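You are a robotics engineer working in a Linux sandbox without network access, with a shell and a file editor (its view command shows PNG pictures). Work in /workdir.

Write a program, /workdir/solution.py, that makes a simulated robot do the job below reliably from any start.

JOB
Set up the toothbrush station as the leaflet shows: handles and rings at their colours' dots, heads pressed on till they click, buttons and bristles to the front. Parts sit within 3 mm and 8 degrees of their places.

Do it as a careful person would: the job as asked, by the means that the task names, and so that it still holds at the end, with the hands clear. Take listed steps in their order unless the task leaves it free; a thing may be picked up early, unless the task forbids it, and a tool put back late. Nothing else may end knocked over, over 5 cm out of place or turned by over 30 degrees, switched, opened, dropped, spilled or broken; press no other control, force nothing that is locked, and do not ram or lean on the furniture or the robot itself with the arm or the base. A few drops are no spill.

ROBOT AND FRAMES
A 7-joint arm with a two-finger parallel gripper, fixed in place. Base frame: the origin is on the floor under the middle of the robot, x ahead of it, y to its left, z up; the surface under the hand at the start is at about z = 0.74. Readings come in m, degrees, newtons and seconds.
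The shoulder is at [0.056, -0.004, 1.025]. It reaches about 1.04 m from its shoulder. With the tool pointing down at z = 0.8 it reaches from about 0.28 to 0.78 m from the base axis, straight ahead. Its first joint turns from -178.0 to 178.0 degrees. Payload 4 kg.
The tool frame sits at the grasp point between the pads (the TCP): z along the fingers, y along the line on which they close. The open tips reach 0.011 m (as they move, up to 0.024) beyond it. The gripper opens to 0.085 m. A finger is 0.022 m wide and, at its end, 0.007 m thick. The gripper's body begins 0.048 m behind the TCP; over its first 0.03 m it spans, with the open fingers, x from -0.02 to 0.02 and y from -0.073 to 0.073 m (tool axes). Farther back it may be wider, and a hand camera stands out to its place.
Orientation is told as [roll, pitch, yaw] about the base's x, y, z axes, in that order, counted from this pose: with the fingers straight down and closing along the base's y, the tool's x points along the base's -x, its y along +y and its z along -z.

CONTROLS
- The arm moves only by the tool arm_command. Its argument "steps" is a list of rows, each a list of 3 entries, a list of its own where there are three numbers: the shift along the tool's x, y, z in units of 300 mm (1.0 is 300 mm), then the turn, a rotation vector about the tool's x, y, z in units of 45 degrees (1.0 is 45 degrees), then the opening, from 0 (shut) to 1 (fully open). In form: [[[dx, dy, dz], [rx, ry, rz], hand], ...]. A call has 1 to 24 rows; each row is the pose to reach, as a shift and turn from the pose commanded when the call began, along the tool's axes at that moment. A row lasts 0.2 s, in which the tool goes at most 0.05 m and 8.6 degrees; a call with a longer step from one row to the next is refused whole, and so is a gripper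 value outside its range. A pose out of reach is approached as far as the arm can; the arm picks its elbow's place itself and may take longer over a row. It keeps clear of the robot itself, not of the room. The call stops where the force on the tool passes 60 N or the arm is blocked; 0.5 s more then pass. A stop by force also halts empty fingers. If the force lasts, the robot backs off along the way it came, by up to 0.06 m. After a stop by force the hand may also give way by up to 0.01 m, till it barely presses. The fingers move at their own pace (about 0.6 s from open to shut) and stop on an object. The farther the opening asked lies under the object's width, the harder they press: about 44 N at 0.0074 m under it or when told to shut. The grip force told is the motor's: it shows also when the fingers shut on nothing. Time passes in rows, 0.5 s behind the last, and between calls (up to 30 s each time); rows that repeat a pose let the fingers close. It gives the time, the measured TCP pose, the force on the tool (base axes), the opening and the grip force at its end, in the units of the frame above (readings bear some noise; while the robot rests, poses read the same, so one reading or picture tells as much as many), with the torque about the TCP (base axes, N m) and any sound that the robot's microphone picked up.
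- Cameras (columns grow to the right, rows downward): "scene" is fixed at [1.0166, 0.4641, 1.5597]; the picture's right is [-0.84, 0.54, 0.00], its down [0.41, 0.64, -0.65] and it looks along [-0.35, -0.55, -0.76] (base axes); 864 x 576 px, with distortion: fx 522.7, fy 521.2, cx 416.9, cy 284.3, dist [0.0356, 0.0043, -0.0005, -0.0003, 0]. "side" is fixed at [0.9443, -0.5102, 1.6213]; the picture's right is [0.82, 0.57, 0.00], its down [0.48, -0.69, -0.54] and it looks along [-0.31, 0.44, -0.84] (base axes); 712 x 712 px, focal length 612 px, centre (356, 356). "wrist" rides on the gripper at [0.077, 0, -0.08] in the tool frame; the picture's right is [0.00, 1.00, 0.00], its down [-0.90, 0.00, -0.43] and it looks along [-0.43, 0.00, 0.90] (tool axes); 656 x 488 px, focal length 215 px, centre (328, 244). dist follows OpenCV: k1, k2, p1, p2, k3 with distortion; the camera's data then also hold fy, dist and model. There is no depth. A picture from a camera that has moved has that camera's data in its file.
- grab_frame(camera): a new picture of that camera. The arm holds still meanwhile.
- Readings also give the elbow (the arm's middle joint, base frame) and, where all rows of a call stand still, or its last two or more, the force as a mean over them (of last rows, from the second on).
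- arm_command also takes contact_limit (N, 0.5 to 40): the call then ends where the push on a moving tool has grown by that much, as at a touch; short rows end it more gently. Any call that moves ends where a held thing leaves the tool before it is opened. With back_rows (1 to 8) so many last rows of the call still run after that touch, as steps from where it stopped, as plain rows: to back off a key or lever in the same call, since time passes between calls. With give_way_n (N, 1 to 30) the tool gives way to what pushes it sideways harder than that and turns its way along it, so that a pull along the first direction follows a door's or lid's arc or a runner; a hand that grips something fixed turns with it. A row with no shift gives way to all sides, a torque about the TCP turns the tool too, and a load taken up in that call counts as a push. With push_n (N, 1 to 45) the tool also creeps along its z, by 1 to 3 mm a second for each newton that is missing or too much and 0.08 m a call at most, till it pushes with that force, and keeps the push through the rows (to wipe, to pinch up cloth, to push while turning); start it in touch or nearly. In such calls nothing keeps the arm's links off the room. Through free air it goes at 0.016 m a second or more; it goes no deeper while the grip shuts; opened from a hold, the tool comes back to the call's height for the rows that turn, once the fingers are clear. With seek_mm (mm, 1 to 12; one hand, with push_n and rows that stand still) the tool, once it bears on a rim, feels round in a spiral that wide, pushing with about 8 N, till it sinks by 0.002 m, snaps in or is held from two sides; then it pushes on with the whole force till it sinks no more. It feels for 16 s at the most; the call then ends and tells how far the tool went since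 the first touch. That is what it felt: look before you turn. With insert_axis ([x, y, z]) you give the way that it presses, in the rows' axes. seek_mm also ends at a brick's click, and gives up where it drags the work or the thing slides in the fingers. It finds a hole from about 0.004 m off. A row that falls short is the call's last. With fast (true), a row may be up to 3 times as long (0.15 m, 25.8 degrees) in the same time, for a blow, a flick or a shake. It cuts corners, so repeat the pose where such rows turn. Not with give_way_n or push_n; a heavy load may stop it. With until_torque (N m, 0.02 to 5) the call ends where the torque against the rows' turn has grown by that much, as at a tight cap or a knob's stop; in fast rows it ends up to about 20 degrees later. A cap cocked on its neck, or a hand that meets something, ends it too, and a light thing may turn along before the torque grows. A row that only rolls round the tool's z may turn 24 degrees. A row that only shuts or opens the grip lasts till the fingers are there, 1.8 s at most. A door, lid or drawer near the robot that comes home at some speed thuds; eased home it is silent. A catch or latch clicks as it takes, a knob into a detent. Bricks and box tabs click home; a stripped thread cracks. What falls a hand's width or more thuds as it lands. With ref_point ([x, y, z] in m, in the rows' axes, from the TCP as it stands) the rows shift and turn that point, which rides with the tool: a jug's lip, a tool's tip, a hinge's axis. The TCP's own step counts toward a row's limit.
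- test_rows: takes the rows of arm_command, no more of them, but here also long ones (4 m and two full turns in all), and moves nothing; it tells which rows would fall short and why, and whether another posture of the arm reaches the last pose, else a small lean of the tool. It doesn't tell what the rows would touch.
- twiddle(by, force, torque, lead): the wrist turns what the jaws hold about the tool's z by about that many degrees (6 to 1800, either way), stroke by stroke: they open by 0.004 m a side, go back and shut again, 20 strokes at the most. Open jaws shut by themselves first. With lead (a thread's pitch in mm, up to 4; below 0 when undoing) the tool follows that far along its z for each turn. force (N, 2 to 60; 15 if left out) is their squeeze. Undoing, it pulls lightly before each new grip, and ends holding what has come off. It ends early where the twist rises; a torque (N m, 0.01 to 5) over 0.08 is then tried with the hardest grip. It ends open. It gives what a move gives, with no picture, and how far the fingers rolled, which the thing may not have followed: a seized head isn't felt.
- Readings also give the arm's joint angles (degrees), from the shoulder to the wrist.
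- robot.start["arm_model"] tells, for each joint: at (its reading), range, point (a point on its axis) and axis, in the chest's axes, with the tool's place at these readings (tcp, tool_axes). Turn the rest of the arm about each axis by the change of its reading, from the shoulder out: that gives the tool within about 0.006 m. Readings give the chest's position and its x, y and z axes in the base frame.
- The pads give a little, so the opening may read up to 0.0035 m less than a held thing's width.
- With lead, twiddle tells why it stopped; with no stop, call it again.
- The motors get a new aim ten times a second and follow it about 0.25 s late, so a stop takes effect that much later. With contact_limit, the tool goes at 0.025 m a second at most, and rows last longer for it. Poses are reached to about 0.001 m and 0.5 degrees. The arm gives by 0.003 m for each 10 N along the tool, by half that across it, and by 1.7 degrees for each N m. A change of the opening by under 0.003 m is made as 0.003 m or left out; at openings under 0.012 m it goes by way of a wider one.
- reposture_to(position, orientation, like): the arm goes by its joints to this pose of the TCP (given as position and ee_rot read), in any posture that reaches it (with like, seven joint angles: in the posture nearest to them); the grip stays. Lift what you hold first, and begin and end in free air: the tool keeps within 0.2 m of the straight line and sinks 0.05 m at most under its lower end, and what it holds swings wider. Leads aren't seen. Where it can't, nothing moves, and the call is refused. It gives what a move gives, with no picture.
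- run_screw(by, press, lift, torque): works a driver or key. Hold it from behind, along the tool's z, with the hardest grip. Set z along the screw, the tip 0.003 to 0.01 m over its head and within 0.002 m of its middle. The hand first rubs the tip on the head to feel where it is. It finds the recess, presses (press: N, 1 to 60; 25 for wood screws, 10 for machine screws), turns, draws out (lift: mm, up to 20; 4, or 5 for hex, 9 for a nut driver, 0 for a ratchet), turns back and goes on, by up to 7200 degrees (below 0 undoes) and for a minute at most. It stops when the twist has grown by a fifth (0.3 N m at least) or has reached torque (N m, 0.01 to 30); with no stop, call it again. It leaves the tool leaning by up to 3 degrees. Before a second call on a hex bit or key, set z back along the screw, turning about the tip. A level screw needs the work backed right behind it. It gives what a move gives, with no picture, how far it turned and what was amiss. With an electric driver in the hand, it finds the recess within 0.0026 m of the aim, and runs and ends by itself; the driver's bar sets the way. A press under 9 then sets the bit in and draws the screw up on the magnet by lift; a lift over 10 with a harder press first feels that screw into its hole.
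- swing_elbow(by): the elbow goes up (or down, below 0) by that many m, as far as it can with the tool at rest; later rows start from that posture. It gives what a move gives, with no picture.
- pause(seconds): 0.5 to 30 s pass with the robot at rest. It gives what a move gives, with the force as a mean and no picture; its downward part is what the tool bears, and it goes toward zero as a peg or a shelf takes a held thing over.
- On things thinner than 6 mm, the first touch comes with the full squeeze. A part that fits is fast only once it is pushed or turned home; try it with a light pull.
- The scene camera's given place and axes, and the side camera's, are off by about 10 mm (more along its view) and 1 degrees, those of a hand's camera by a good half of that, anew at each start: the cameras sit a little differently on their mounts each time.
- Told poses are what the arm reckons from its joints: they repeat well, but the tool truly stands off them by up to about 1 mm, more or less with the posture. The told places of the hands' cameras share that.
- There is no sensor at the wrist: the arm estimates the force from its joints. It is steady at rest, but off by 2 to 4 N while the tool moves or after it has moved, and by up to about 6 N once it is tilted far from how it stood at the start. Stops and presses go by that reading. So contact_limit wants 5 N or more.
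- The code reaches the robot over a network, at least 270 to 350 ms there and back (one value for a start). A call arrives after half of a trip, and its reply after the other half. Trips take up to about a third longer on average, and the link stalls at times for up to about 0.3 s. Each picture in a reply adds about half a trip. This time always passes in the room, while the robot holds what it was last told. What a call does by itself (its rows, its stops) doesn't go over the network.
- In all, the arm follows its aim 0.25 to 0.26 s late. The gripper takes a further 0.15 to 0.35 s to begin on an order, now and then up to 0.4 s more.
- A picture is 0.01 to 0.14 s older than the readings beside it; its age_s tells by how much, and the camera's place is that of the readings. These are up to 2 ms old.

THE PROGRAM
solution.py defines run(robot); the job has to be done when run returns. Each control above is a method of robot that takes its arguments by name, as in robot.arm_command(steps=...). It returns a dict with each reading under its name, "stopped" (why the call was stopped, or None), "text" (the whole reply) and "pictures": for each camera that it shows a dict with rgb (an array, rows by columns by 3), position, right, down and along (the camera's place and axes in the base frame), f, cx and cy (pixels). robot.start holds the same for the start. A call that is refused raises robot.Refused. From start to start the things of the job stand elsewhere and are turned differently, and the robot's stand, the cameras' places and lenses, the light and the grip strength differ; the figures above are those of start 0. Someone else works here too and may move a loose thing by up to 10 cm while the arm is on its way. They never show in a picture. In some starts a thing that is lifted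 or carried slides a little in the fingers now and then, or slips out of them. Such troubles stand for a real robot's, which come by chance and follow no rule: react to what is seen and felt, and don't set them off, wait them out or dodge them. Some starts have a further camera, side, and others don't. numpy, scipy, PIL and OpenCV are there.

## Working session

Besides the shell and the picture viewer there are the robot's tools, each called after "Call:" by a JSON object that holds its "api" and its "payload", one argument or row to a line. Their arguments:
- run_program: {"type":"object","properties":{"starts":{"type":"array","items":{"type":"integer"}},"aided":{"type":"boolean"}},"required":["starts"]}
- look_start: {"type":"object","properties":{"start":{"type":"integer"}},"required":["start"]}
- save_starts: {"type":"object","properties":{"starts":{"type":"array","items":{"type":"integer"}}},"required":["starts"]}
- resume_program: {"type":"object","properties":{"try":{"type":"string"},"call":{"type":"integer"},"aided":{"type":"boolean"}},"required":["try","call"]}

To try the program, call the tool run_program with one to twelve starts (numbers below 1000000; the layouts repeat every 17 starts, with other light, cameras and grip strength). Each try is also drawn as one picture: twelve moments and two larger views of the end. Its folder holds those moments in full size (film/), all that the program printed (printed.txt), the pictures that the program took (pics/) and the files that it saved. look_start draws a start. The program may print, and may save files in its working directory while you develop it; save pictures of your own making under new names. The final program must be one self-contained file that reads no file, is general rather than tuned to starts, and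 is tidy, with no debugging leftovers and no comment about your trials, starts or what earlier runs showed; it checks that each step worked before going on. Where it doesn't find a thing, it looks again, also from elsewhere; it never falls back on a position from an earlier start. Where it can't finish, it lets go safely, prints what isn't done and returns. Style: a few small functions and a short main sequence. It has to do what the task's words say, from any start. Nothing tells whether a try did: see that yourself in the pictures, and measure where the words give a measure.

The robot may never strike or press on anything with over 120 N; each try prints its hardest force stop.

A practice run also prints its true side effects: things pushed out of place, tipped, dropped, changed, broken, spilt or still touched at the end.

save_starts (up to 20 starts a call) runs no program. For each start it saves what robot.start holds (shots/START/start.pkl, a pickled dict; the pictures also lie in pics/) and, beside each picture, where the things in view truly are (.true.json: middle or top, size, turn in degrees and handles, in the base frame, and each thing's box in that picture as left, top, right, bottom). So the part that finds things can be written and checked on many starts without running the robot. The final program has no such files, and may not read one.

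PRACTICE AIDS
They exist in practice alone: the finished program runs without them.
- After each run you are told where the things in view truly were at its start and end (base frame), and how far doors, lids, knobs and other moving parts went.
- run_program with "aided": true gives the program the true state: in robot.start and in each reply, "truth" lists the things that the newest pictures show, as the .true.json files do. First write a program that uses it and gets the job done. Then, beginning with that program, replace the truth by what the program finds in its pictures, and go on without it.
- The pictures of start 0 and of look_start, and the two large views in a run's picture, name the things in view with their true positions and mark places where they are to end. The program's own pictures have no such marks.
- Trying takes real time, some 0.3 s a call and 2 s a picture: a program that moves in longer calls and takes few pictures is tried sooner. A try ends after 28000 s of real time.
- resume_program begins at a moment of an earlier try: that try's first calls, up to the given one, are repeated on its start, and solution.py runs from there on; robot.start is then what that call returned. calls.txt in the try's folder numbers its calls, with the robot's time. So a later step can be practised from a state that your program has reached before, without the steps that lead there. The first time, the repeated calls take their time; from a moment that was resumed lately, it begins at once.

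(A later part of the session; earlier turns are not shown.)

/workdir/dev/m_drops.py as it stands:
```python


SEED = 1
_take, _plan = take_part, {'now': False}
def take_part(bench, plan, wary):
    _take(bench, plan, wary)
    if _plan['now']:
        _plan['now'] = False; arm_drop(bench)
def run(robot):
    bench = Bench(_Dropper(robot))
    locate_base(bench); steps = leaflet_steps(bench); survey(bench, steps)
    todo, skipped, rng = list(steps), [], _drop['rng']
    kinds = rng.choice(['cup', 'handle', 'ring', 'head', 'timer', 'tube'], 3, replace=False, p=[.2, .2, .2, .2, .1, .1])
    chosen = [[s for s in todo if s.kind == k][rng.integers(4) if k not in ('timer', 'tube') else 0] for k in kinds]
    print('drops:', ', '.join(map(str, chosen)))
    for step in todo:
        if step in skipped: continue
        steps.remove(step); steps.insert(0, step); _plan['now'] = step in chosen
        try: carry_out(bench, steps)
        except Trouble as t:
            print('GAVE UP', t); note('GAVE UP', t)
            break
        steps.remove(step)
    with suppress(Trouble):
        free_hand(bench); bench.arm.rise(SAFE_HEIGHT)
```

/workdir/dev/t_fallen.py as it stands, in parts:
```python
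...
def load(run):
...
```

Call:
{"api": "run_program", "payload": {
  "starts": [0,1,2,3,4,5,6,7,8,9,10,12],
  "aided": true
}}

```text
start 0: the program ran to its end; ended at 2492 s after 1111 calls; force stops 0; side effects: none; picture: runs/017_start0/film.png
truly, at the start (base frame, m): drip cup middle [0.633, -0.423, 0.766], turned -92.0 degrees; teal brush handle middle [0.582, -0.278, 0.829], turned 85.0 degrees; teal marker ring middle [0.705, 0.223, 0.752], turned 90.0 degrees; drip cup middle [0.692, -0.413, 0.766], turned 24.0 degrees; pink brush handle middle [0.571, -0.405, 0.829], turned 85.0 degrees; pink marker ring middle [0.705, 0.351, 0.752], turned 90.0 degrees; drip cup middle [0.659, -0.276, 0.766], turned -177.0 degrees; blue brush handle middle [0.587, -0.214, 0.829], turned 85.0 degrees; blue marker ring middle [0.705, 0.159, 0.752], turned 90.0 degrees; drip cup middle [0.665, -0.351, 0.766], turned -8.0 degrees; yellow brush handle middle [0.577, -0.342, 0.829], turned 85.0 degrees; yellow marker ring middle [0.712, 0.3, 0.752], turned -65.0 degrees; mint toothpaste tube middle [0.562, 0.174, 0.811], turned 128.0 degrees; sand timer middle [0.572, 0.321, 0.79], turned 134.0 degrees; brush head middle [0.627, 0.159, 0.784], turned 90.0 degrees; brush head middle [0.627, 0.223, 0.784], turned 90.0 degrees
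truly, at the end (base frame, m): drip cup middle [0.593, 0.054, 0.764], turned 8.0 degrees; teal brush handle middle [0.591, -0.114, 0.831], turned 90.0 degrees; teal marker ring middle [0.592, -0.114, 0.889], turned 61.0 degrees; drip cup middle [0.592, -0.001, 0.764], turned 94.0 degrees; pink brush handle middle [0.593, -0.058, 0.831], turned 90.0 degrees; pink marker ring middle [0.593, -0.058, 0.889], turned 52.0 degrees; drip cup middle [0.592, -0.114, 0.764], turned -167.0 degrees; blue brush handle middle [0.591, -0.001, 0.831], turned 90.0 degrees; blue marker ring middle [0.591, -0.002, 0.889], turned 79.0 degrees; drip cup middle [0.594, -0.058, 0.764], turned -41.0 degrees; yellow brush handle middle [0.592, 0.054, 0.831], turned 91.0 degrees; yellow marker ring middle [0.592, 0.054, 0.889], turned -100.0 degrees; mint toothpaste tube middle [0.562, 0.174, 0.811], turned 128.0 degrees; sand timer middle [0.748, -0.099, 0.782], turned -111.0 degrees; brush head middle [0.593, -0.114, 0.93], turned 90.0 degrees; brush head middle [0.596, -0.058, 0.93], turned 90.0 degrees
drops: yellow ring, tube, timer
Setback with the cup: things are not where they were seen.
Setback with the yellow ring: the fingers are empty.
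Setback with the yellow ring: there is no room to pick up the fallen yellow ring.
Setback with the yellow ring: there is no room to pick up the fallen yellow ring.
Setback with the yellow ring: there is no room to pick up the fallen yellow ring.
Setback with the yellow ring: there is no room to pick up the fallen yellow ring.
Setback with the yellow ring: there is no room to pick up the fallen yellow ring.
Setback with the timer: the fingers are empty.
GAVE UP the arm does not get there

start 1: the simulator could not run this start; take another

start 2: the simulator could not run this start; take another

start 3: the program ran to its end; ended at 2195 s after 949 calls; force stops 0; side effects: none; picture: runs/017_start3/film.png
truly, at the start (base frame, m): drip cup middle [0.628, -0.231, 0.766], turned -178.0 degrees; teal brush handle middle [0.569, -0.24, 0.829], turned 94.0 degrees; teal marker ring middle [0.738, 0.264, 0.752], turned -49.0 degrees; drip cup middle [0.7, -0.271, 0.766], turned -27.0 degrees; pink brush handle middle [0.577, -0.368, 0.829], turned 94.0 degrees; pink marker ring middle [0.71, 0.403, 0.752], turned 93.0 degrees; drip cup middle [0.668, -0.354, 0.766], turned -30.0 degrees; blue brush handle middle [0.565, -0.177, 0.829], turned 94.0 degrees; blue marker ring middle [0.722, 0.211, 0.752], turned 93.0 degrees; drip cup middle [0.722, -0.158, 0.766], turned -162.0 degrees; yellow brush handle middle [0.573, -0.304, 0.829], turned 94.0 degrees; yellow marker ring middle [0.714, 0.339, 0.752], turned 93.0 degrees; mint toothpaste tube middle [0.575, 0.387, 0.811], turned -105.0 degrees; sand timer middle [0.572, 0.31, 0.79], turned 175.0 degrees; brush head middle [0.644, 0.207, 0.784], turned 93.0 degrees; brush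 head middle [0.64, 0.27, 0.784], turned 93.0 degrees
truly, at the end (base frame, m): drip cup middle [0.594, -0.064, 0.764], turned -158.0 degrees; teal brush handle middle [0.594, -0.065, 0.831], turned 90.0 degrees; teal marker ring middle [0.738, 0.264, 0.752], turned -49.0 degrees; drip cup middle [0.592, 0.047, 0.764], turned 70.0 degrees; pink brush handle middle [0.594, -0.008, 0.831], turned 93.0 degrees; pink marker ring middle [0.71, 0.403, 0.752], turned 93.0 degrees; drip cup middle [0.592, 0.104, 0.764], turned 41.0 degrees; blue brush handle middle [0.592, 0.047, 0.831], turned 88.0 degrees; blue marker ring middle [0.722, 0.211, 0.752], turned 93.0 degrees; drip cup middle [0.594, -0.008, 0.764], turned 167.0 degrees; yellow brush handle middle [0.544, 0.063, 0.752], turned -172.0 degrees; yellow marker ring middle [0.714, 0.339, 0.752], turned 93.0 degrees; mint toothpaste tube middle [0.575, 0.387, 0.811], turned -105.0 degrees; sand timer middle [0.572, 0.31, 0.79], turned 175.0 degrees; brush head middle [0.644, 0.207, 0.784], turned 93.0 degrees; brush head middle [0.64, 0.27, 0.784], turned 93.0 degrees
drops: yellow handle, head, tube
Setback with the cup: the arm stopped on its way (stopped in row 5: the held thing left the tool; the commanded pose is now the measured one).
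Setback with the pink handle: the fingers are empty.
Setback with the yellow handle: the fingers are empty.
Setback with the yellow handle: there is no room to pick up the fallen yellow handle.
Setback with the yellow handle: there is no room to pick up the fallen yellow handle.
Setback with the yellow handle: there is no room to pick up the fallen yellow handle.
Setback with the yellow handle: there is no room to pick up the fallen yellow handle.
Setback with the yellow handle: there is no room to pick up the fallen yellow handle.
Setback with the yellow handle: there is no room to pick up the fallen yellow handle.
Setback with the yellow handle: there is no room to pick up the fallen yellow handle.
GAVE UP the yellow handle could not be put in place

start 4: the simulator could not run this start; take another

start 5: the program ran to its end; ended at 1356 s after 554 calls; force stops 0; side effects: none; picture: runs/017_start5/film.png
truly, at the start (base frame, m): drip cup middle [0.69, -0.428, 0.766], turned -9.0 degrees; teal brush handle middle [0.51, -0.333, 0.829], turned 90.0 degrees; teal marker ring middle [0.655, 0.173, 0.752], turned 90.0 degrees; drip cup middle [0.664, -0.326, 0.766], turned -38.0 degrees; pink brush handle middle [0.51, -0.461, 0.829], turned 90.0 degrees; pink marker ring middle [0.655, 0.301, 0.752], turned 90.0 degrees; drip cup middle [0.59, -0.341, 0.766], turned -169.0 degrees; blue brush handle middle [0.51, -0.269, 0.829], turned 90.0 degrees; blue marker ring middle [0.655, 0.109, 0.752], turned 90.0 degrees; drip cup middle [0.678, -0.26, 0.766], turned -133.0 degrees; yellow brush handle middle [0.51, -0.397, 0.829], turned 90.0 degrees; yellow marker ring middle [0.635, 0.223, 0.752], turned -95.0 degrees;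 mint toothpaste tube middle [0.53, 0.313, 0.811], turned -137.0 degrees; sand timer middle [0.489, 0.188, 0.79], turned -53.0 degrees; brush head middle [0.577, 0.109, 0.784], turned 90.0 degrees; brush head middle [0.577, 0.173, 0.784], turned 90.0 degrees
truly, at the end (base frame, m): drip cup middle [0.69, -0.428, 0.766], turned -9.0 degrees; teal brush handle middle [0.51, -0.333, 0.829], turned 90.0 degrees; teal marker ring middle [0.655, 0.173, 0.752], turned 90.0 degrees; drip cup middle [0.664, -0.326, 0.766], turned -37.0 degrees; pink brush handle middle [0.51, -0.461, 0.829], turned 90.0 degrees; pink marker ring middle [0.655, 0.301, 0.752], turned 90.0 degrees; drip cup middle [0.543, -0.163, 0.764], turned -159.0 degrees; blue brush handle middle [0.51, -0.269, 0.829], turned 90.0 degrees; blue marker ring middle [0.655, 0.109, 0.752], turned 90.0 degrees; drip cup middle [0.546, -0.11, 0.777], turned -136.0 degrees; yellow brush handle middle [0.51, -0.397, 0.829], turned 90.0 degrees; yellow marker ring middle [0.635, 0.223, 0.752], turned -95.0 degrees; mint toothpaste tube middle [0.53, 0.313, 0.811], turned -137.0 degrees; sand timer middle [0.489, 0.188, 0.79], turned -53.0 degrees; brush head middle [0.577, 0.109, 0.784], turned 90.0 degrees; brush head middle [0.577, 0.173, 0.784], turned 90.0 degrees
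drops: cup, teal handle, timer
Setback with the cup: the fingers are empty.
Setback with the cup: there is no room to pick up the fallen cup.
Setback with the cup: there is no room to pick up the fallen cup.
Setback with the cup: there is no room to pick up the fallen cup.
Setback with the cup: there is no room to pick up the fallen cup.
Setback with the cup: there is no room to pick up the fallen cup.
Setback with the cup: there is no room to pick up the fallen cup.
Setback with the cup: there is no room to pick up the fallen cup.
GAVE UP the cup could not be put in place

start 6: the simulator could not run this start; take another

start 7: the simulator could not run this start; take another

start 8: the program ran to its end; ended at 2274 s after 972 calls; force stops 0; side effects: none; picture: runs/017_start8/film.png
truly, at the start (base frame, m): drip cup middle [0.645, -0.396, 0.766], turned 12.0 degrees; teal brush handle middle [0.56, -0.283, 0.829], turned 90.0 degrees; teal marker ring middle [0.696, 0.204, 0.752], turned -24.0 degrees; drip cup middle [0.61, -0.338, 0.766], turned 90.0 degrees; pink brush handle middle [0.56, -0.411, 0.829], turned 90.0 degrees; pink marker ring middle [0.715, 0.348, 0.752], turned 90.0 degrees; drip cup middle [0.726, -0.34, 0.766], turned -99.0 degrees; blue brush handle middle [0.56, -0.219, 0.829], turned 90.0 degrees; blue marker ring middle [0.717, 0.156, 0.752], turned 90.0 degrees; drip cup middle [0.725, -0.213, 0.766], turned 30.0 degrees; yellow brush handle middle [0.56, -0.347, 0.829], turned 90.0 degrees; yellow marker ring middle [0.701, 0.28, 0.752], turned -169.0 degrees; mint toothpaste tube middle [0.583, 0.354, 0.811], turned -11.0 degrees; sand timer middle [0.532, 0.326, 0.79], turned -12.0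 degrees; brush head middle [0.639, 0.155, 0.784], turned 90.0 degrees; brush head middle [0.639, 0.219, 0.784], turned 90.0 degrees
truly, at the end (base frame, m): drip cup middle [0.593, -0.058, 0.764], turned 3.0 degrees; teal brush handle middle [0.594, -0.113, 0.831], turned 90.0 degrees; teal marker ring middle [0.696, 0.204, 0.752], turned -24.0 degrees; drip cup middle [0.593, 0.054, 0.764], turned 95.0 degrees; pink brush handle middle [0.594, -0.058, 0.831], turned 90.0 degrees; pink marker ring middle [0.715, 0.348, 0.752], turned 90.0 degrees; drip cup middle [0.593, -0.002, 0.764], turned -28.0 degrees; blue brush handle middle [0.495, 0.043, 0.753], turned 178.0 degrees; blue marker ring middle [0.717, 0.156, 0.752], turned 90.0 degrees; drip cup middle [0.593, -0.113, 0.764], turned 40.0 degrees; yellow brush handle middle [0.56, -0.347, 0.829], turned 90.0 degrees; yellow marker ring middle [0.701, 0.28, 0.752], turned -169.0 degrees; mint toothpaste tube middle [0.583, 0.354, 0.811], turned -11.0 degrees; sand timer middle [0.532, 0.326, 0.79], turned -12.0 degrees; brush head middle [0.639, 0.155, 0.784], turned 90.0 degrees; brush head middle [0.639, 0.219, 0.784], turned 90.0 degrees
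drops: cup, timer, blue handle
Setback with the cup: the fingers are empty.
Setback with the blue handle: the fingers are empty.
Setback with the blue handle: things are not where they were seen.
Setback with the blue handle: things are not where they were seen.
Setback with the blue handle: things are not where they were seen.
Setback with the blue handle: things are not where they were seen.
Setback with the blue handle: things are not where they were seen.
Setback with the blue handle: things are not where they were seen.
Setback with the blue handle: things are not where they were seen.
GAVE UP the blue handle could not be put in place

start 9: the program ran to its end; ended at 3227 s after 1486 calls; force stops 0; side effects: none; picture: runs/017_start9/film.png
truly, at the start (base frame, m): drip cup middle [0.635, -0.261, 0.766], turned 90.0 degrees; teal brush handle middle [0.51, -0.133, 0.829], turned 90.0 degrees; teal marker ring middle [0.647, 0.393, 0.752], turned -163.0 degrees; drip cup middle [0.596, -0.182, 0.766], turned -87.0 degrees; pink brush handle middle [0.51, -0.261, 0.829], turned 90.0 degrees; pink marker ring middle [0.655, 0.501, 0.752], turned 90.0 degrees; drip cup middle [0.672, -0.103, 0.766], turned -115.0 degrees; blue brush handle middle [0.51, -0.069, 0.829], turned 90.0 degrees; blue marker ring middle [0.636, 0.316, 0.752], turned -102.0 degrees; drip cup middle [0.687, -0.255, 0.766], turned -93.0 degrees; yellow brush handle middle [0.51, -0.197, 0.829], turned 90.0 degrees; yellow marker ring middle [0.64, 0.44, 0.752], turned -87.0 degrees; mint toothpaste tube middle [0.509, 0.409, 0.811], turned -23.0 degrees; sand timer middle [0.495, 0.455, 0.79], turned 90.0 degrees; brush head middle [0.577, 0.309, 0.784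], turned 90.0 degrees; brush head middle [0.577, 0.373, 0.784], turned 90.0 degrees
truly, at the end (base frame, m): drip cup middle [0.542, 0.148, 0.764], turned 151.0 degrees; teal brush handle middle [0.542, 0.037, 0.831], turned 89.0 degrees; teal marker ring middle [0.542, 0.036, 0.889], turned 110.0 degrees; drip cup middle [0.542, 0.092, 0.764], turned -27.0 degrees; pink brush handle middle [0.542, 0.092, 0.831], turned 90.0 degrees; pink marker ring middle [0.541, 0.092, 0.889], turned 39.0 degrees; drip cup middle [0.543, 0.037, 0.764], turned -104.0 degrees; blue brush handle middle [0.543, 0.148, 0.831], turned 92.0 degrees; blue marker ring middle [0.543, 0.148, 0.889], turned -122.0 degrees; drip cup middle [0.542, 0.204, 0.764], turned -38.0 degrees; yellow brush handle middle [0.541, 0.204, 0.831], turned 90.0 degrees; yellow marker ring middle [0.541, 0.204, 0.889], turned -78.0 degrees; mint toothpaste tube middle [0.684, 0.13, 0.75], turned -32.0 degrees; sand timer middle [0.604, 0.176, 0.788], turned 30.0 degrees; brush head middle [0.544, 0.037, 0.93], turned 90.0 degrees; brush head middle [0.544, 0.092, 0.93], turned 90.0 degrees
drops: cup, blue ring, tube
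Setback with the cup: the fingers are empty.
Setback with the pink ring: the fingers are empty.
Setback with the pink ring: the fingers did not close on it properly.
Setback with the blue ring: the fingers are empty.
Setback with the tube: the fingers are empty.
Setback with the tube: the fingers did not close on it properly.
Setback with the tube: the fingers did not close on it properly.
Setback with the tube: the fingers did not close on it properly.
Setback with the tube: the fingers did not close on it properly.
Setback with the tube: the fingers did not close on it properly.
Setback with the tube: the fingers did not close on it properly.
GAVE UP the tube could not be put in place

start 10: the simulator could not run this start; take another

start 12: the program ran to its end; ended at 2253 s after 943 calls; force stops 0; side effects: none; picture: runs/017_start12/film.png
truly, at the start (base frame, m): drip cup middle [0.233, -0.65, 0.766], turned 30.0 degrees; teal brush handle middle [0.267, -0.525, 0.829], turned 45.0 degrees; teal marker ring middle [0.727, -0.27, 0.752], turned 45.0 degrees; drip cup middle [0.318, -0.701, 0.766], turned -133.0 degrees; pink brush handle middle [0.176, -0.616, 0.829], turned 45.0 degrees; pink marker ring middle [0.817, -0.179, 0.752], turned 45.0 degrees; drip cup middle [0.384, -0.628, 0.766], turned 147.0 degrees; blue brush handle middle [0.312, -0.48, 0.829], turned 45.0 degrees; blue marker ring middle [0.661, -0.309, 0.752], turned -104.0 degrees; drip cup middle [0.432, -0.599, 0.766], turned -49.0 degrees; yellow brush handle middle [0.222, -0.571, 0.829], turned 45.0 degrees; yellow marker ring middle [0.755, -0.229, 0.752], turned 149.0 degrees; mint toothpaste tube middle [0.638, -0.14, 0.811], turned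 -50.0 degrees; sand timer middle [0.722, -0.112, 0.79], turned -152.0 degrees; brush head middle [0.627, -0.26, 0.784], turned 45.0 degrees; brush head middle [0.672, -0.215, 0.784], turned 45.0 degrees
truly, at the end (base frame, m): drip cup middle [0.41, -0.429, 0.764], turned 102.0 degrees; teal brush handle middle [0.41, -0.43, 0.831], turned 45.0 degrees; teal marker ring middle [0.727, -0.27, 0.752], turned 45.0 degrees; drip cup middle [0.528, -0.311, 0.764], turned -63.0 degrees; pink brush handle middle [0.449, -0.39, 0.831], turned 45.0 degrees; pink marker ring middle [0.817, -0.179, 0.752], turned 45.0 degrees; drip cup middle [0.449, -0.39, 0.764], turned -109.0 degrees; blue brush handle middle [0.306, -0.399, 0.754], turned 133.0 degrees; blue marker ring middle [0.661, -0.309, 0.752], turned -104.0 degrees; drip cup middle [0.489, -0.35, 0.764], turned 1.0 degrees; yellow brush handle middle [0.222, -0.571, 0.829], turned 45.0 degrees; yellow marker ring middle [0.755, -0.229, 0.752], turned 149.0 degrees; mint toothpaste tube middle [0.638, -0.14, 0.811], turned -50.0 degrees; sand timer middle [0.722, -0.112, 0.79], turned -152.0 degrees; brush head middle [0.627, -0.26, 0.784], turned 45.0 degrees; brush head middle [0.672, -0.215, 0.784], turned 45.0 degrees
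drops: cup, head, tube
Setback with the cup: the fingers are empty.
Setback with the blue handle: the fingers are empty.
Setback with the blue handle: things are not where they were seen.
Setback with the blue handle: things are not where they were seen.
Setback with the blue handle: things are not where they were seen.
Setback with the blue handle: things are not where they were seen.
Setback with the blue handle: things are not where they were seen.
Setback with the blue handle: things are not where they were seen.
Setback with the blue handle: things are not where they were seen.
GAVE UP the blue handle could not be put in place
```

```bash
cd /workdir; ls runs | grep 017; for r in runs/017_*; do echo "== $r"; ls $r | tr '\n' ' '; echo; grep -E 'DROP|STOPPED|HEARD [^s]|TROUBLE|RECOVER|stood|GAVE' $r/log.txt | grep -v missing | cut -c1-170 | uniq -f2 | head -24; done
```

```text
017_start0
017_start1
017_start10
017_start12
017_start2
017_start3
017_start4
017_start5
017_start6
017_start7
017_start8
017_start9
== runs/017_start0
calls.txt film film.png log.pkl log.txt pics printed.txt solution.py 
c78 p25 TROUBLE cup things are not where they were seen
c391 p79     DROP at [594.2 52.8 942.3] None
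c393 p79 TROUBLE yellow ring the fingers are empty
c475 p112 RECOVER yellow ring [614.5 76.9 791.6] 40.19 inf None None
c475 p112 TROUBLE yellow ring there is no room to pick up the fallen yellow ring
c534 p134 RECOVER yellow ring [423.9 32.4 771.2] 86.78 inf None None
c534 p134 TROUBLE yellow ring there is no room to pick up the fallen yellow ring
c589 p156 RECOVER yellow ring [423.5 33.1 755.7] 76.97 inf None None
c589 p156 TROUBLE yellow ring there is no room to pick up the fallen yellow ring
c644 p178 RECOVER yellow ring [399.1 -8.1 734.3] 69.24 inf None None
c644 p178 TROUBLE yellow ring there is no room to pick up the fallen yellow ring
c701 p200 RECOVER yellow ring [564.2 153.8 758.0] 53.21 inf None None
c701 p200 TROUBLE yellow ring there is no room to pick up the fallen yellow ring
c927 p254     HEARD thud
c927 p254     DROP at [644.4 59.1 918.3] thud
c929 p254 TROUBLE timer the fingers are empty
c989 p276 RECOVER timer [627.6 93.3 778.3] 59.29 2.17 [627.6 92.1 797.1 0.0 15.0 90.7] [740.0 -36.1 768.4 -0.0 -14.7 40.1]
c1007 p277   stood [0.2 0.5 1.0 0.1 0.0 -0.0] [-1.6 0.6 -0.1] 24.80
c1066 p299 RECOVER timer [744.1 -24.7 751.7] 90.13 5.19 [740.6 -27.5 768.9 0.0 15.0 -140.2] [734.9 -110.6 786.1 -0.0 -75.1 40.1]
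c1084 p300   stood [0.5 0.4 -0.8 0.3 0.2 -0.6] [-1.7 2.5 -0.9] 24.80
c1107 p307 GAVE UP the arm does not get there
== runs/017_start1
log.txt pics printed.txt solution.py 
c205 p41     HEARD thud
c205 p41     DROP at [540.1 -93.0 1070.0] thud
c207 p41 TROUBLE pink handle the fingers are empty
== runs/017_start10
log.txt pics printed.txt solution.py 
c70 p21     DROP at [593.1 -113.1 874.0] None
c72 p21 TROUBLE cup the fingers are empty
== runs/017_start12
calls.txt film film.png log.pkl log.txt pics printed.txt solution.py 
c67 p21     HEARD thud
c67 p21     DROP at [410.0 -429.3 919.5] thud
c69 p21 TROUBLE cup the fingers are empty
c262 p57     STOPPED stopped in row 6: the held thing left the tool; the commanded pose is now the measured one
c262 p57 TROUBLE blue handle the fingers are empty
c345 p91 TROUBLE blue handle things are not where they were seen
c940 p328 GAVE UP the blue handle could not be put in place
== runs/017_start2
log.txt pics printed.txt solution.py 
c287 p53     HEARD thud
c287 p53     DROP at [592.7 -114.0 999.2] thud
c289 p53 TROUBLE teal ring the fingers are empty
== runs/017_start3
calls.txt film film.png log.pkl log.txt pics printed.txt solution.py 
c119 p29     STOPPED stopped in row 5: the held thing left the tool; the commanded pose is now the measured one
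c119 p29 TROUBLE cup the arm stopped on its way (stopped in row 5: the held thing left the tool; the commanded pose is now the measured one)
c246 p53     HEARD thud
c246 p53     STOPPED stopped in row 7: the held thing left the tool; the commanded pose is now the measured one
c246 p53 TROUBLE pink handle the fingers are empty
c304 p75 RECOVER blue handle [555.1 -165.8 830.7] 11.77 1.83 [551.8 -161.8 866.3 0.0 -15.0 -50.7] [725.1 19.6 857.6 -0.0 -3.2 0.1]
c321 p76   stood [-0.3 -0.2 0.5 0.3 0.0 0.2] [0.4 -0.7 2.8] 24.80
c376 p98 RECOVER pink handle [703.1 -157.0 761.7] 91.93 6.85 [712.3 -138.9 778.1 0.0 15.0 63.0] [734.6 100.7 841.5 0.0 -76.9 -39.9]
c396 p99   stood [0.1 0.5 -0.9 -0.0 0.0 -0.2] [2.1 -0.7 2.7] 25.30
c495 p119     HEARD thud
c495 p119     DROP at [591.2 66.6 1071.9] thud
c497 p119 TROUBLE yellow handle the fingers are empty
c554 p141 RECOVER yellow handle [544.4 62.0 753.3] 90.66 inf None None
c554 p141 TROUBLE yellow handle there is no room to pick up the fallen yellow handle
c611 p163 RECOVER yellow handle [546.3 60.0 757.0] 96.95 inf None None
c611 p163 TROUBLE yellow handle there is no room to pick up the fallen yellow handle
c665 p185 RECOVER yellow handle [544.5 62.0 754.0] 91.13 inf None None
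c665 p185 TROUBLE yellow handle there is no room to pick up the fallen yellow handle
c722 p207 RECOVER yellow handle [544.1 62.0 752.9] 91.03 inf None None
c722 p207 TROUBLE yellow handle there is no room to pick up the fallen yellow handle
c779 p229 RECOVER yellow handle [547.0 59.8 757.7] 97.44 inf None None
c779 p229 TROUBLE yellow handle there is no room to pick up the fallen yellow handle
c835 p251 RECOVER yellow handle [544.4 61.8 753.5] 90.98 inf None None
c835 p251 TROUBLE yellow handle there is no room to pick up the fallen yellow handle
== runs/017_start4
log.txt pics printed.txt solution.py 
c250 p49     HEARD thud
c250 p49     DROP at [541.4 154.1 1070.5] thud
c252 p49 TROUBLE yellow handle the fingers are empty
== runs/017_start5
calls.txt film film.png log.pkl log.txt pics printed.txt solution.py 
c97 p25     DROP at [542.3 -107.7 872.9] None
c99 p25 TROUBLE cup the fingers are empty
c155 p47 RECOVER cup [546.0 -109.7 776.3] 36.67 inf None None
c155 p47 TROUBLE cup there is no room to pick up the fallen cup
c212 p69 RECOVER cup [546.5 -109.2 776.2] 36.43 inf None None
c212 p69 TROUBLE cup there is no room to pick up the fallen cup
c267 p91 RECOVER cup [546.5 -108.8 776.6] 37.74 inf None None
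c267 p91 TROUBLE cup there is no room to pick up the fallen cup
c321 p113 RECOVER cup [546.1 -109.3 775.9] 37.42 inf None None
c321 p113 TROUBLE cup there is no room to pick up the fallen cup
c378 p135 RECOVER cup [546.6 -109.2 777.0] 37.97 inf None None
c378 p135 TROUBLE cup there is no room to pick up the fallen cup
c436 p157 RECOVER cup [546.2 -109.2 776.1] 36.88 inf None None
c436 p157 TROUBLE cup there is no room to pick up the fallen cup
c494 p179 RECOVER cup [545.9 -109.7 776.2] 37.21 inf None None
c494 p179 TROUBLE cup there is no room to pick up the fallen cup
c551 p201 GAVE UP the cup could not be put in place
== runs/017_start6
log.txt pics printed.txt solution.py 
c100 p25     DROP at [602.3 -139.4 876.1] None
c102 p25 TROUBLE cup the fingers are empty
== runs/017_start7
log.txt pics printed.txt solution.py 
c247 p49     HEARD thud
c247 p49     DROP at [590.2 -51.6 1071.0] thud
c249 p49 TROUBLE yellow handle the fingers are empty
== runs/017_start8
calls.txt film film.png log.pkl log.txt pics printed.txt solution.py 
c143 p33     HEARD thud
c143 p33     DROP at [604.1 -335.0 937.1] thud
c146 p33 TROUBLE cup the fingers are empty
c279 p57     HEARD thud
c279 p57     DROP at [594.0 -2.9 1070.8] thud
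c281 p57 TROUBLE blue handle the fingers are empty
c369 p91 TROUBLE blue handle things are not where they were seen
c969 p328 GAVE UP the blue handle could not be put in place
== runs/017_start9
calls.txt film film.png log.pkl log.txt pics printed.txt solution.py 
c140 p33     STOPPED stopped in row 3: the held thing left the tool; the commanded pose is now the measured one
c140 p33 TROUBLE cup the fingers are empty
c145 p33     DROP at [697.9 -33.5 1000.0] None
c358 p69     STOPPED stopped in row 5: the held thing left the tool; the commanded pose is now the measured one
c358 p69 TROUBLE pink ring the fingers are empty
c415 p91 RECOVER pink ring [671.4 508.6 758.7] 76.08 4.77 [664.8 506.1 777.4 0.0 -30.0 20.9] [697.8 54.1 769.9 0.0 -17.1 -79.7]
c428 p92   stood [-0.3 0.3 1.8 -0.0 0.1 -0.2] [0.3 0.3 0.8] 20.50
c520 p126 TROUBLE pink ring the fingers did not close on it properly
c602 p159 RECOVER pink ring [696.1 55.6 749.1] 89.56 4.17 [693.5 68.4 766.7 0.0 45.0 101.6] [700.5 174.2 757.3 0.0 -44.6 100.3]
c618 p160   stood [-0.1 -0.0 8.4 -0.3 0.2 0.2] [-0.2 1.4 1.3] 20.50
c694 p176     HEARD thud
c694 p176     DROP at [632.3 315.0 999.1] thud
c696 p176 TROUBLE blue ring the fingers are empty
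c935 p216     HEARD thud
c935 p216     DROP at [485.9 390.2 1130.0] thud
c938 p216 TROUBLE tube the fingers are empty
c995 p238 RECOVER tube [573.6 424.0 763.4] 87.09 0.86 [553.1 416.6 777.4 0.0 0.0 19.8] [687.3 103.0 770.7 0.0 1.9 60.3]
c1010 p239   stood [0.0 -0.6 -1.8 -0.1 -0.2 0.2] [1.2 -0.1 1.9] 25.80
c1068 p261 RECOVER tube [686.5 129.7 752.1] 95.23 1.20 [674.9 111.4 769.3 0.0 0.0 57.5] [686.2 101.1 768.9 0.0 -6.2 60.3]
c1076 p262 TROUBLE tube the fingers did not close on it properly
c1133 p284 RECOVER tube [685.3 129.2 750.7] 94.98 1.20 [673.6 110.8 767.7 0.0 0.0 57.5] [686.3 101.1 769.2 0.0 -6.0 60.3]
c1148 p285 TROUBLE tube the fingers did not close on it properly
c1209 p307 RECOVER tube [684.3 129.2 751.0] 94.89 1.19 [672.5 111.0 768.0 0.0 0.0 57.1] [686.3 101.2 769.2 -0.0 -5.9 60.3]
c1218 p308 TROUBLE tube the fingers did not close on it properly
```

```bash
cd /workdir; for s in 1 2 4 6 7 10; do echo "start $s: pics $(ls runs/017_start$s/pics/*.png | wc -l) last: $(tail -1 runs/017_start$s/log.txt | cut -c1-90) $(stat -c %y runs/017_start$s/log.txt | cut -c12-19) $(ls -t runs/017_start$s/pics | head -1) $(stat -c %y runs/017_start$s/pics | cut -c12-19)"; tail -2 runs/017_start$s/printed.txt | cut -c1-200; done; free -m; cat /sys/fs/cgroup/memory.max /sys/fs/cgroup/memory.peak /sys/fs/cgroup/memory.events 2>/dev/null; for r in runs/017_*; do echo $r $(stat -c %y $r/solution.py | cut -c12-19) $(stat -c %y $r/log.txt | cut -c12-19); done; diff <(cat src_013/c_hand.py) src/c_hand.py | head -60
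```

```text
start 1: pics 55 last: c207 p41 TROUBLE pink handle the fingers are empty 04:22:55 000_scene.json 04:23:13
drops: tube, pink handle, head
Setback with the pink handle: the fingers are empty.
start 2: pics 78 last: c320 p64 TROUBLE missing Counter({('ring', 'teal'): 1}) 04:24:30 000_scene.json 04:24:53
drops: tube, teal ring, head
Setback with the teal ring: the fingers are empty.
start 4: pics 63 last: c252 p49 TROUBLE yellow handle the fingers are empty 04:23:51 000_scene.json 04:24:12
drops: yellow handle, head, timer
Setback with the yellow handle: the fingers are empty.
start 6: pics 50 last: c134 p36 TROUBLE missing Counter({('cup', ''): 1}) 04:22:26 000_scene.json 04:22:51
drops: head, cup, teal handle
Setback with the cup: the fingers are empty.
start 7: pics 63 last: c249 p49 TROUBLE yellow handle the fingers are empty 04:23:45 000_scene.json 04:24:04
drops: head, yellow handle, yellow ring
Setback with the yellow handle: the fingers are empty.
start 10: pics 48 last: c143 p44   gripped 37.20 41.10 [-0.0 0.0 -0.1 -0.1 0.4 -0.3] 04:25:33 000_scene.json 04:29:09
drops: pink handle, cup, head
Setback with the cup: the fingers are empty.
               total        used        free      shared  buff/cache   available
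Mem:            3984         358        3423          13         436        3626
Swap:              0           0           0
runs/017_start0 04:15:25 05:25:53
runs/017_start1 04:16:21 04:22:55
runs/017_start10 04:14:59 04:25:33
runs/017_start12 04:15:42 05:41:04
runs/017_start2 04:15:06 04:24:30
runs/017_start3 04:16:16 05:36:17
runs/017_start4 04:15:42 04:23:51
runs/017_start5 04:15:41 05:31:25
runs/017_start6 04:15:05 04:22:26
runs/017_start7 04:16:20 04:23:45
runs/017_start8 04:15:06 05:38:37
runs/017_start9 04:16:07 05:37:44
3c3
< FULL_OPENING, TAKING_PLAY, PUTTING_PLAY = 85.0, 13.0, 9.0
---
> FULL_OPENING, WIDE_OPENING, TAKING_PLAY, PUTTING_PLAY = 85, 60, 13.0, 9.0
65,67c65,70
<     elbow = wrist / span * along + up * np.sqrt(max(UPPER_ARM ** 2 - along ** 2, 0))
<     bend = np.degrees(np.arccos(np.clip(unit(elbow - wrist) @ matrix(pose)[:3, 2], -1, 1)))
<     return WRIST_BEND[0] < bend < WRIST_BEND[1]
---
>     forearm = unit(wrist / span * along + up * np.sqrt(max(UPPER_ARM ** 2 - along ** 2, 0)) - wrist)
>     axes, side = matrix(pose)[:3, :3], unit(np.cross([0, 0, 1], wrist))
>     x, y, z = forearm @ axes
>     twist = np.arctan2(axes[:, 2] @ side, axes[:, 2] @ np.cross(side, forearm))
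>     twist, bend, roll = np.degrees([twist, np.arccos(np.clip(z, -1, 1)), np.arctan2(y, -x)])
>     return abs(twist) < 100 and WRIST_BEND[0] < bend < WRIST_BEND[1] and abs(roll) < 155
104c107
<         return self.opening == 0 and self.width < 1.5
---
>         return self.opening == 0 and self.width < 0.6
```

```bash
cd /workdir; cat dev/t_fallen.py | head -50; cat dev/lib.py | head -60; python3 - <<'E'
import pickle,numpy as np
for r,cs in (('017_start3',(119,246)),('017_start9',(140,358)),('017_start12',(262,)),('013_start106',(201,)),('016_start106',(217,))):
    L=pickle.load(open(f'runs/{r}/log.pkl','rb'))
    for c in cs:
        print(r,c)
        for i in range(c-3,min(c+1,len(L))):
            n,kw,rep=L[i]
            if n=='arm_command': print('  ',i,len(kw['steps']),np.round(np.multiply(kw['steps'][0][0],300),0),np.round(np.multiply(kw['steps'][0][1],45),1),np.round(np.multiply(rep['position'],1000)),rep['grip_width'],rep['grip_force'],round(rep['time'],1))
E
```

```text
from lib import *
import time
def note(*a):
    if VERB: print('     ',*[np.round(x,2) if not isinstance(x,(str,Part)) else x for x in a])
import lib; lib.note=note; VERB=os.environ.get('V')
ALL=Counter({('cup',''):4,('head',''):4,('timer',''):1,('tube',''):1,**{(k,c):1 for k in('handle','ring') for c in COLOURS}})
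def load(run):
    mount,base=mount_of(run); n=len(glob.glob(run+'/pics/*_wrist.png'))-1
    idx=range(n-22,n-11) if '015' in run else range(41,52)
    views=[v for v in wrist_views(run,mount,only=idx) if v]
    T=pickle.load(open(run+'/end.pkl','rb')) if '015' in run else [dict(name='pink brush handle',centre=[.628,-.17,.762],tilt=90,yaw=76,foot_top_z=[0,0])]
    known=[];fallen=[]
    for t in T:
        k=[v for n,v in KIND.items() if n in t['name']][0]; c=t['name'].split()[0]; c=c if c in COLOURS else ''
        p=Part(k,c,upright([t['centre'][0]*1000,t['centre'][1]*1000,t['foot_top_z'][0]*1000],t['yaw']-90))
        if t['tilt']%180<4 and abs(p.pose[2]-768)>2: known.append(p)
        else: fallen.append((k,c,np.multiply(t['centre'],1000),t['tilt']))
    return views,base,known,fallen
if __name__=='__main__':
  for run in sys.argv[1:]:
    views,base,known,fallen=load(run)
    known+=[p for p in find_parts(views,base,Counter({('head',''):4})) if all(apart(p.pose,q.pose)>8 for q in known)]
    todo=[(k,c) for k,c,_,_ in fallen if k!='head']+[('head','')]*(4-sum(p.kind=='head' for p in known))*('015' in run)
    if os.environ.get('K'): todo=[t for t in todo if t[0] in os.environ['K']]
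    ims=[]; strays=[]
    for k,c in todo:
        t=time.time(); p=(find_stray(views,base,k,c,known)+[None])[0]
        if p is None: print(run[-7:],k,c,'NONE'); continue
        d=min([(round(np.linalg.norm(p.middle-m)),round(lean(p.pose)-tl)) for kk,cc,m,tl in fallen if (kk,cc)==(k,c)],default=None)
        print(run[-7:],k,c,p.middle.round(),round(lean(p.pose)),'err',d,round(time.time()-t),'s',flush=True)
        ims.append(draw(min(views,key=lambda v:apart(v.eye,p.middle)),k,p.pose,70,2)); known.append(p); strays.append(p)
    if ims: sheet(ims,5,'/workdir/v/f'+run[-1]+'.png')
    pickle.dump((base,[(p.kind,p.colour,p.pose,p in strays) for p in known]),open('fallen'+run[-1]+'.pkl','wb'))
import glob,sys,os,pickle,json
exec(compile(''.join(open(f).read() for f in sorted(glob.glob('/workdir/src/[a-z]_*.py'))),'SRC','exec'))
def truth(s):
    seen={}
    for f in glob.glob(f'/workdir/shots/{s%17}/pics/*.true.json'):
        for t in json.load(open(f))['things']: seen[(t['name'],tuple(t['centre']))]=t
    return list(seen.values())
def calls(run):
    log=pickle.load(open(f'{run}/log.pkl','rb'))
    pics={c:sorted(glob.glob(f'{run}/pics/*_{c}.png')) for c in ('scene','side','wrist')}
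    n={c:0 for c in pics}
    for name,kw,rep in log:
        for c,p in (rep.get('pictures') or {}).items():
            if n[c]<len(pics[c]): p['file']=pics[c][n[c]]
            n[c]+=1
    return log
def rgb(p):
    p=dict(p); p['rgb']=cv2.imread(p['file'])[:,:,::-1].copy(); return p
def wrist_views(run,mount=np.zeros(6),only=None):
    out=[];last=None
    for name,kw,rep in calls(run):
        if 'position' in rep: last=rep
        if name=='grab_frame' and 'wrist' in rep['pictures']:
            if only is not None and len(out) not in only: out.append(None); continue
            r,p,y=last['ee_rot']; hand=np.r_[np.multiply(last['position'],1000),-r,-p,wrap(y-180)]
            out.append(View(rgb(rep['pictures']['wrist']),hand,last['grip_width']*1000,mount))
    return out
np.set_printoptions(suppress=True,linewidth=200)
def calibrated(run,n=8,only=None):
    views=wrist_views(run,only=only)
    base=find_base(views[0])
    base,share=fit_base(views[:n],base,(0,1,2,3,4,5,6,7,8,11),(12,12,8,5,3,2,1.5,1.5)); mount=views[0].mount
    for v in views:
        if v: v.set_mount(mount)
    return views,mount,base,share
KIND={'drip cup':'cup','brush handle':'handle','marker ring':'ring','brush head':'head','sand timer':'timer','toothpaste tube':'tube'}
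def true_parts(s):
    out=[]
    for t in truth(s):
        k=[v for n,v in KIND.items() if n in t['name']][0]; c=t['name'].split()[0]
        p=upright([t['centre'][0]*1000,t['centre'][1]*1000,t['foot_top_z'][0]*1000],t['yaw']-90)
        if k=='head': p[:3]=to_world(p,[-2,0,0])
        out.append(Part(k,c if c in COLOURS else '',p))
    return out
def draw(view,kind,pose,half=60,scale=4):
    rows=part_outline(kind,to_local(pose,view.eye)); px=view.project(to_world(pose,rows[:,:3]))
    c=((px.min(0)+px.max(0))/2).round().astype(int)
    im=cv2.copyMakeBorder((np.clip(view.image,0,1)*255).astype('u1')[:,:,::-1],400,400,400,400,0)
    im=cv2.resize(im[c[1]-half+400:c[1]+half+400,c[0]-half+400:c[0]+half+400],None,fx=scale,fy=scale,interpolation=cv2.INTER_CUBIC)
    vis=pick_pixels(view.map('open'),px)>0.9
    for p,v in zip(px,vis): cv2.circle(im,tuple((((p-c+half+0.5)*scale-0.5)*16).round().astype(int).tolist()),20,(0,0,255) if v else (255,255,0),-1,cv2.LINE_AA,4)
    return im
def sheet(ims,cols,out):
    while len(ims)%cols: ims.append(ims[0]*0)
    cv2.imwrite(out,np.vstack([np.hstack(ims[i:i+cols]) for i in range(0,len(ims),cols)]))
def mount_of(run):
    import re
    l=[x for x in open(run+'/log.txt') if ' base [' in x][0]
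    a=re.findall(r'\[([-0-9. ]+)\]',l)
    return np.array(a[1].split(),float),np.array(a[0].split(),float)
017_start3 119
   116 1 [-0.  0.  0.] [ 0. -0.  0.] [ 700. -271.  796.] 0.0368 30.9 202.5
   117 6 [ 0.  0. -5.] [0. 0. 0.] [ 700. -272.  822.] 0.0368 30.8 204.6
   118 3 [  2.   0. -27.] [0. 0. 0.] [ 699. -272.  876.] 0.0368 30.3 206.0
   119 10 [-23. -29.  -2.] [ 0.6  0.  -6.6] [ 642. -104.  878.] 0.0237 1.6 207.8
017_start3 246
   243 1 [-0.  0.  0.] [0. 0. 0.] [ 576. -369.  873.] 0.0248 31.0 426.4
   244 6 [-0.  0. -5.] [-0. -0. -0.] [ 576. -369.  898.] 0.0248 31.1 428.6
   245 6 [ -0.   0. -35.] [-0. -0. -0.] [ 560. -358. 1072.] 0.0248 30.9 430.9
   246 11 [-11. -33.  -0.] [0.  0.  0.5] [ 583. -131. 1071.] 0.0 23.5 433.4
017_start9 140
   137 2 [ 0. -1.  1.] [ 0.3  0.  -0. ] [ 687. -254.  794.] 0.0498 0.0 245.1
   138 1 [ 0.  0. -0.] [ 0. -0.  0.] [ 687. -254.  794.] 0.0365 24.5 247.1
   139 6 [ 0. -0. -5.] [ 0. -0.  0.] [ 687. -254.  819.] 0.0365 23.8 249.3
   140 3 [  0.  -0. -28.] [ 0. -0.  0.] [ 687. -254.  874.] 0.0 18.4 250.6
017_start9 358
   355 2 [ 0. -1. -0.] [ 0.3 -0.1 -0.3] [652. 499. 776.] 0.0334 0.0 655.7
   356 1 [-0.  0.  0.] [0. 0. 0.] [652. 499. 776.] 0.0205 24.0 657.6
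   357 6 [ 2.  0. -5.] [0. 0. 0.] [653. 500. 801.] 0.0205 23.9 659.9
   358 7 [ 11.   0. -31.] [0. 0. 0.] [653. 500. 959.] 0.0 19.0 662.1
017_start12 262
   259 2 [ 0. -0. -1.] [-0.2 -0.2  0.1] [ 311. -481.  872.] 0.0389 0.0 476.7
   260 2 [-1. -0.  1.] [0.2 0.4 0.1] [ 312. -480.  872.] 0.0389 0.0 478.1
   261 1 [-0.  0.  0.] [0. 0. 0.] [ 312. -480.  872.] 0.0248 36.0 480.0
   262 6 [ 0. -0. -5.] [-0. -0. -0.] [ 311. -480.  897.] 0.0 28.5 482.5
013_start106 201
   198 1 [ 0. -0.  0.] [ 0. -0. -0.] [ 518. -312.  873.] 0.0248 43.7 333.1
   199 6 [ 0.  0. -5.] [-0.  0.  0.] [ 517. -312.  898.] 0.0248 43.8 335.1
   200 6 [  0.   0. -35.] [-0.  0.  0.] [ 517. -313. 1070.] 0.0248 43.5 337.2
   201 11 [-13. -33.  -0.] [ 0.  -0.   0.2] [ 533.  -82. 1071.] 0.0 33.4 339.3
016_start106 217
   214 2 [-0.  0. -0.] [-0.   0.1  0.3] [694.  -5. 770.] 0.0411 0.1 805.7
   215 1 [-0.  0. -0.] [0. 0. 0.] [694.  -5. 770.] 0.0265 43.5 807.3
   216 6 [-1. -0. -5.] [0. 0. 0.] [694.  -6. 795.] 0.0265 43.8 809.3
   217 4 [ -7.  -0. -26.] [0. 0. 0.] [694.  -5. 876.] 0.0 23.3 811.2
```

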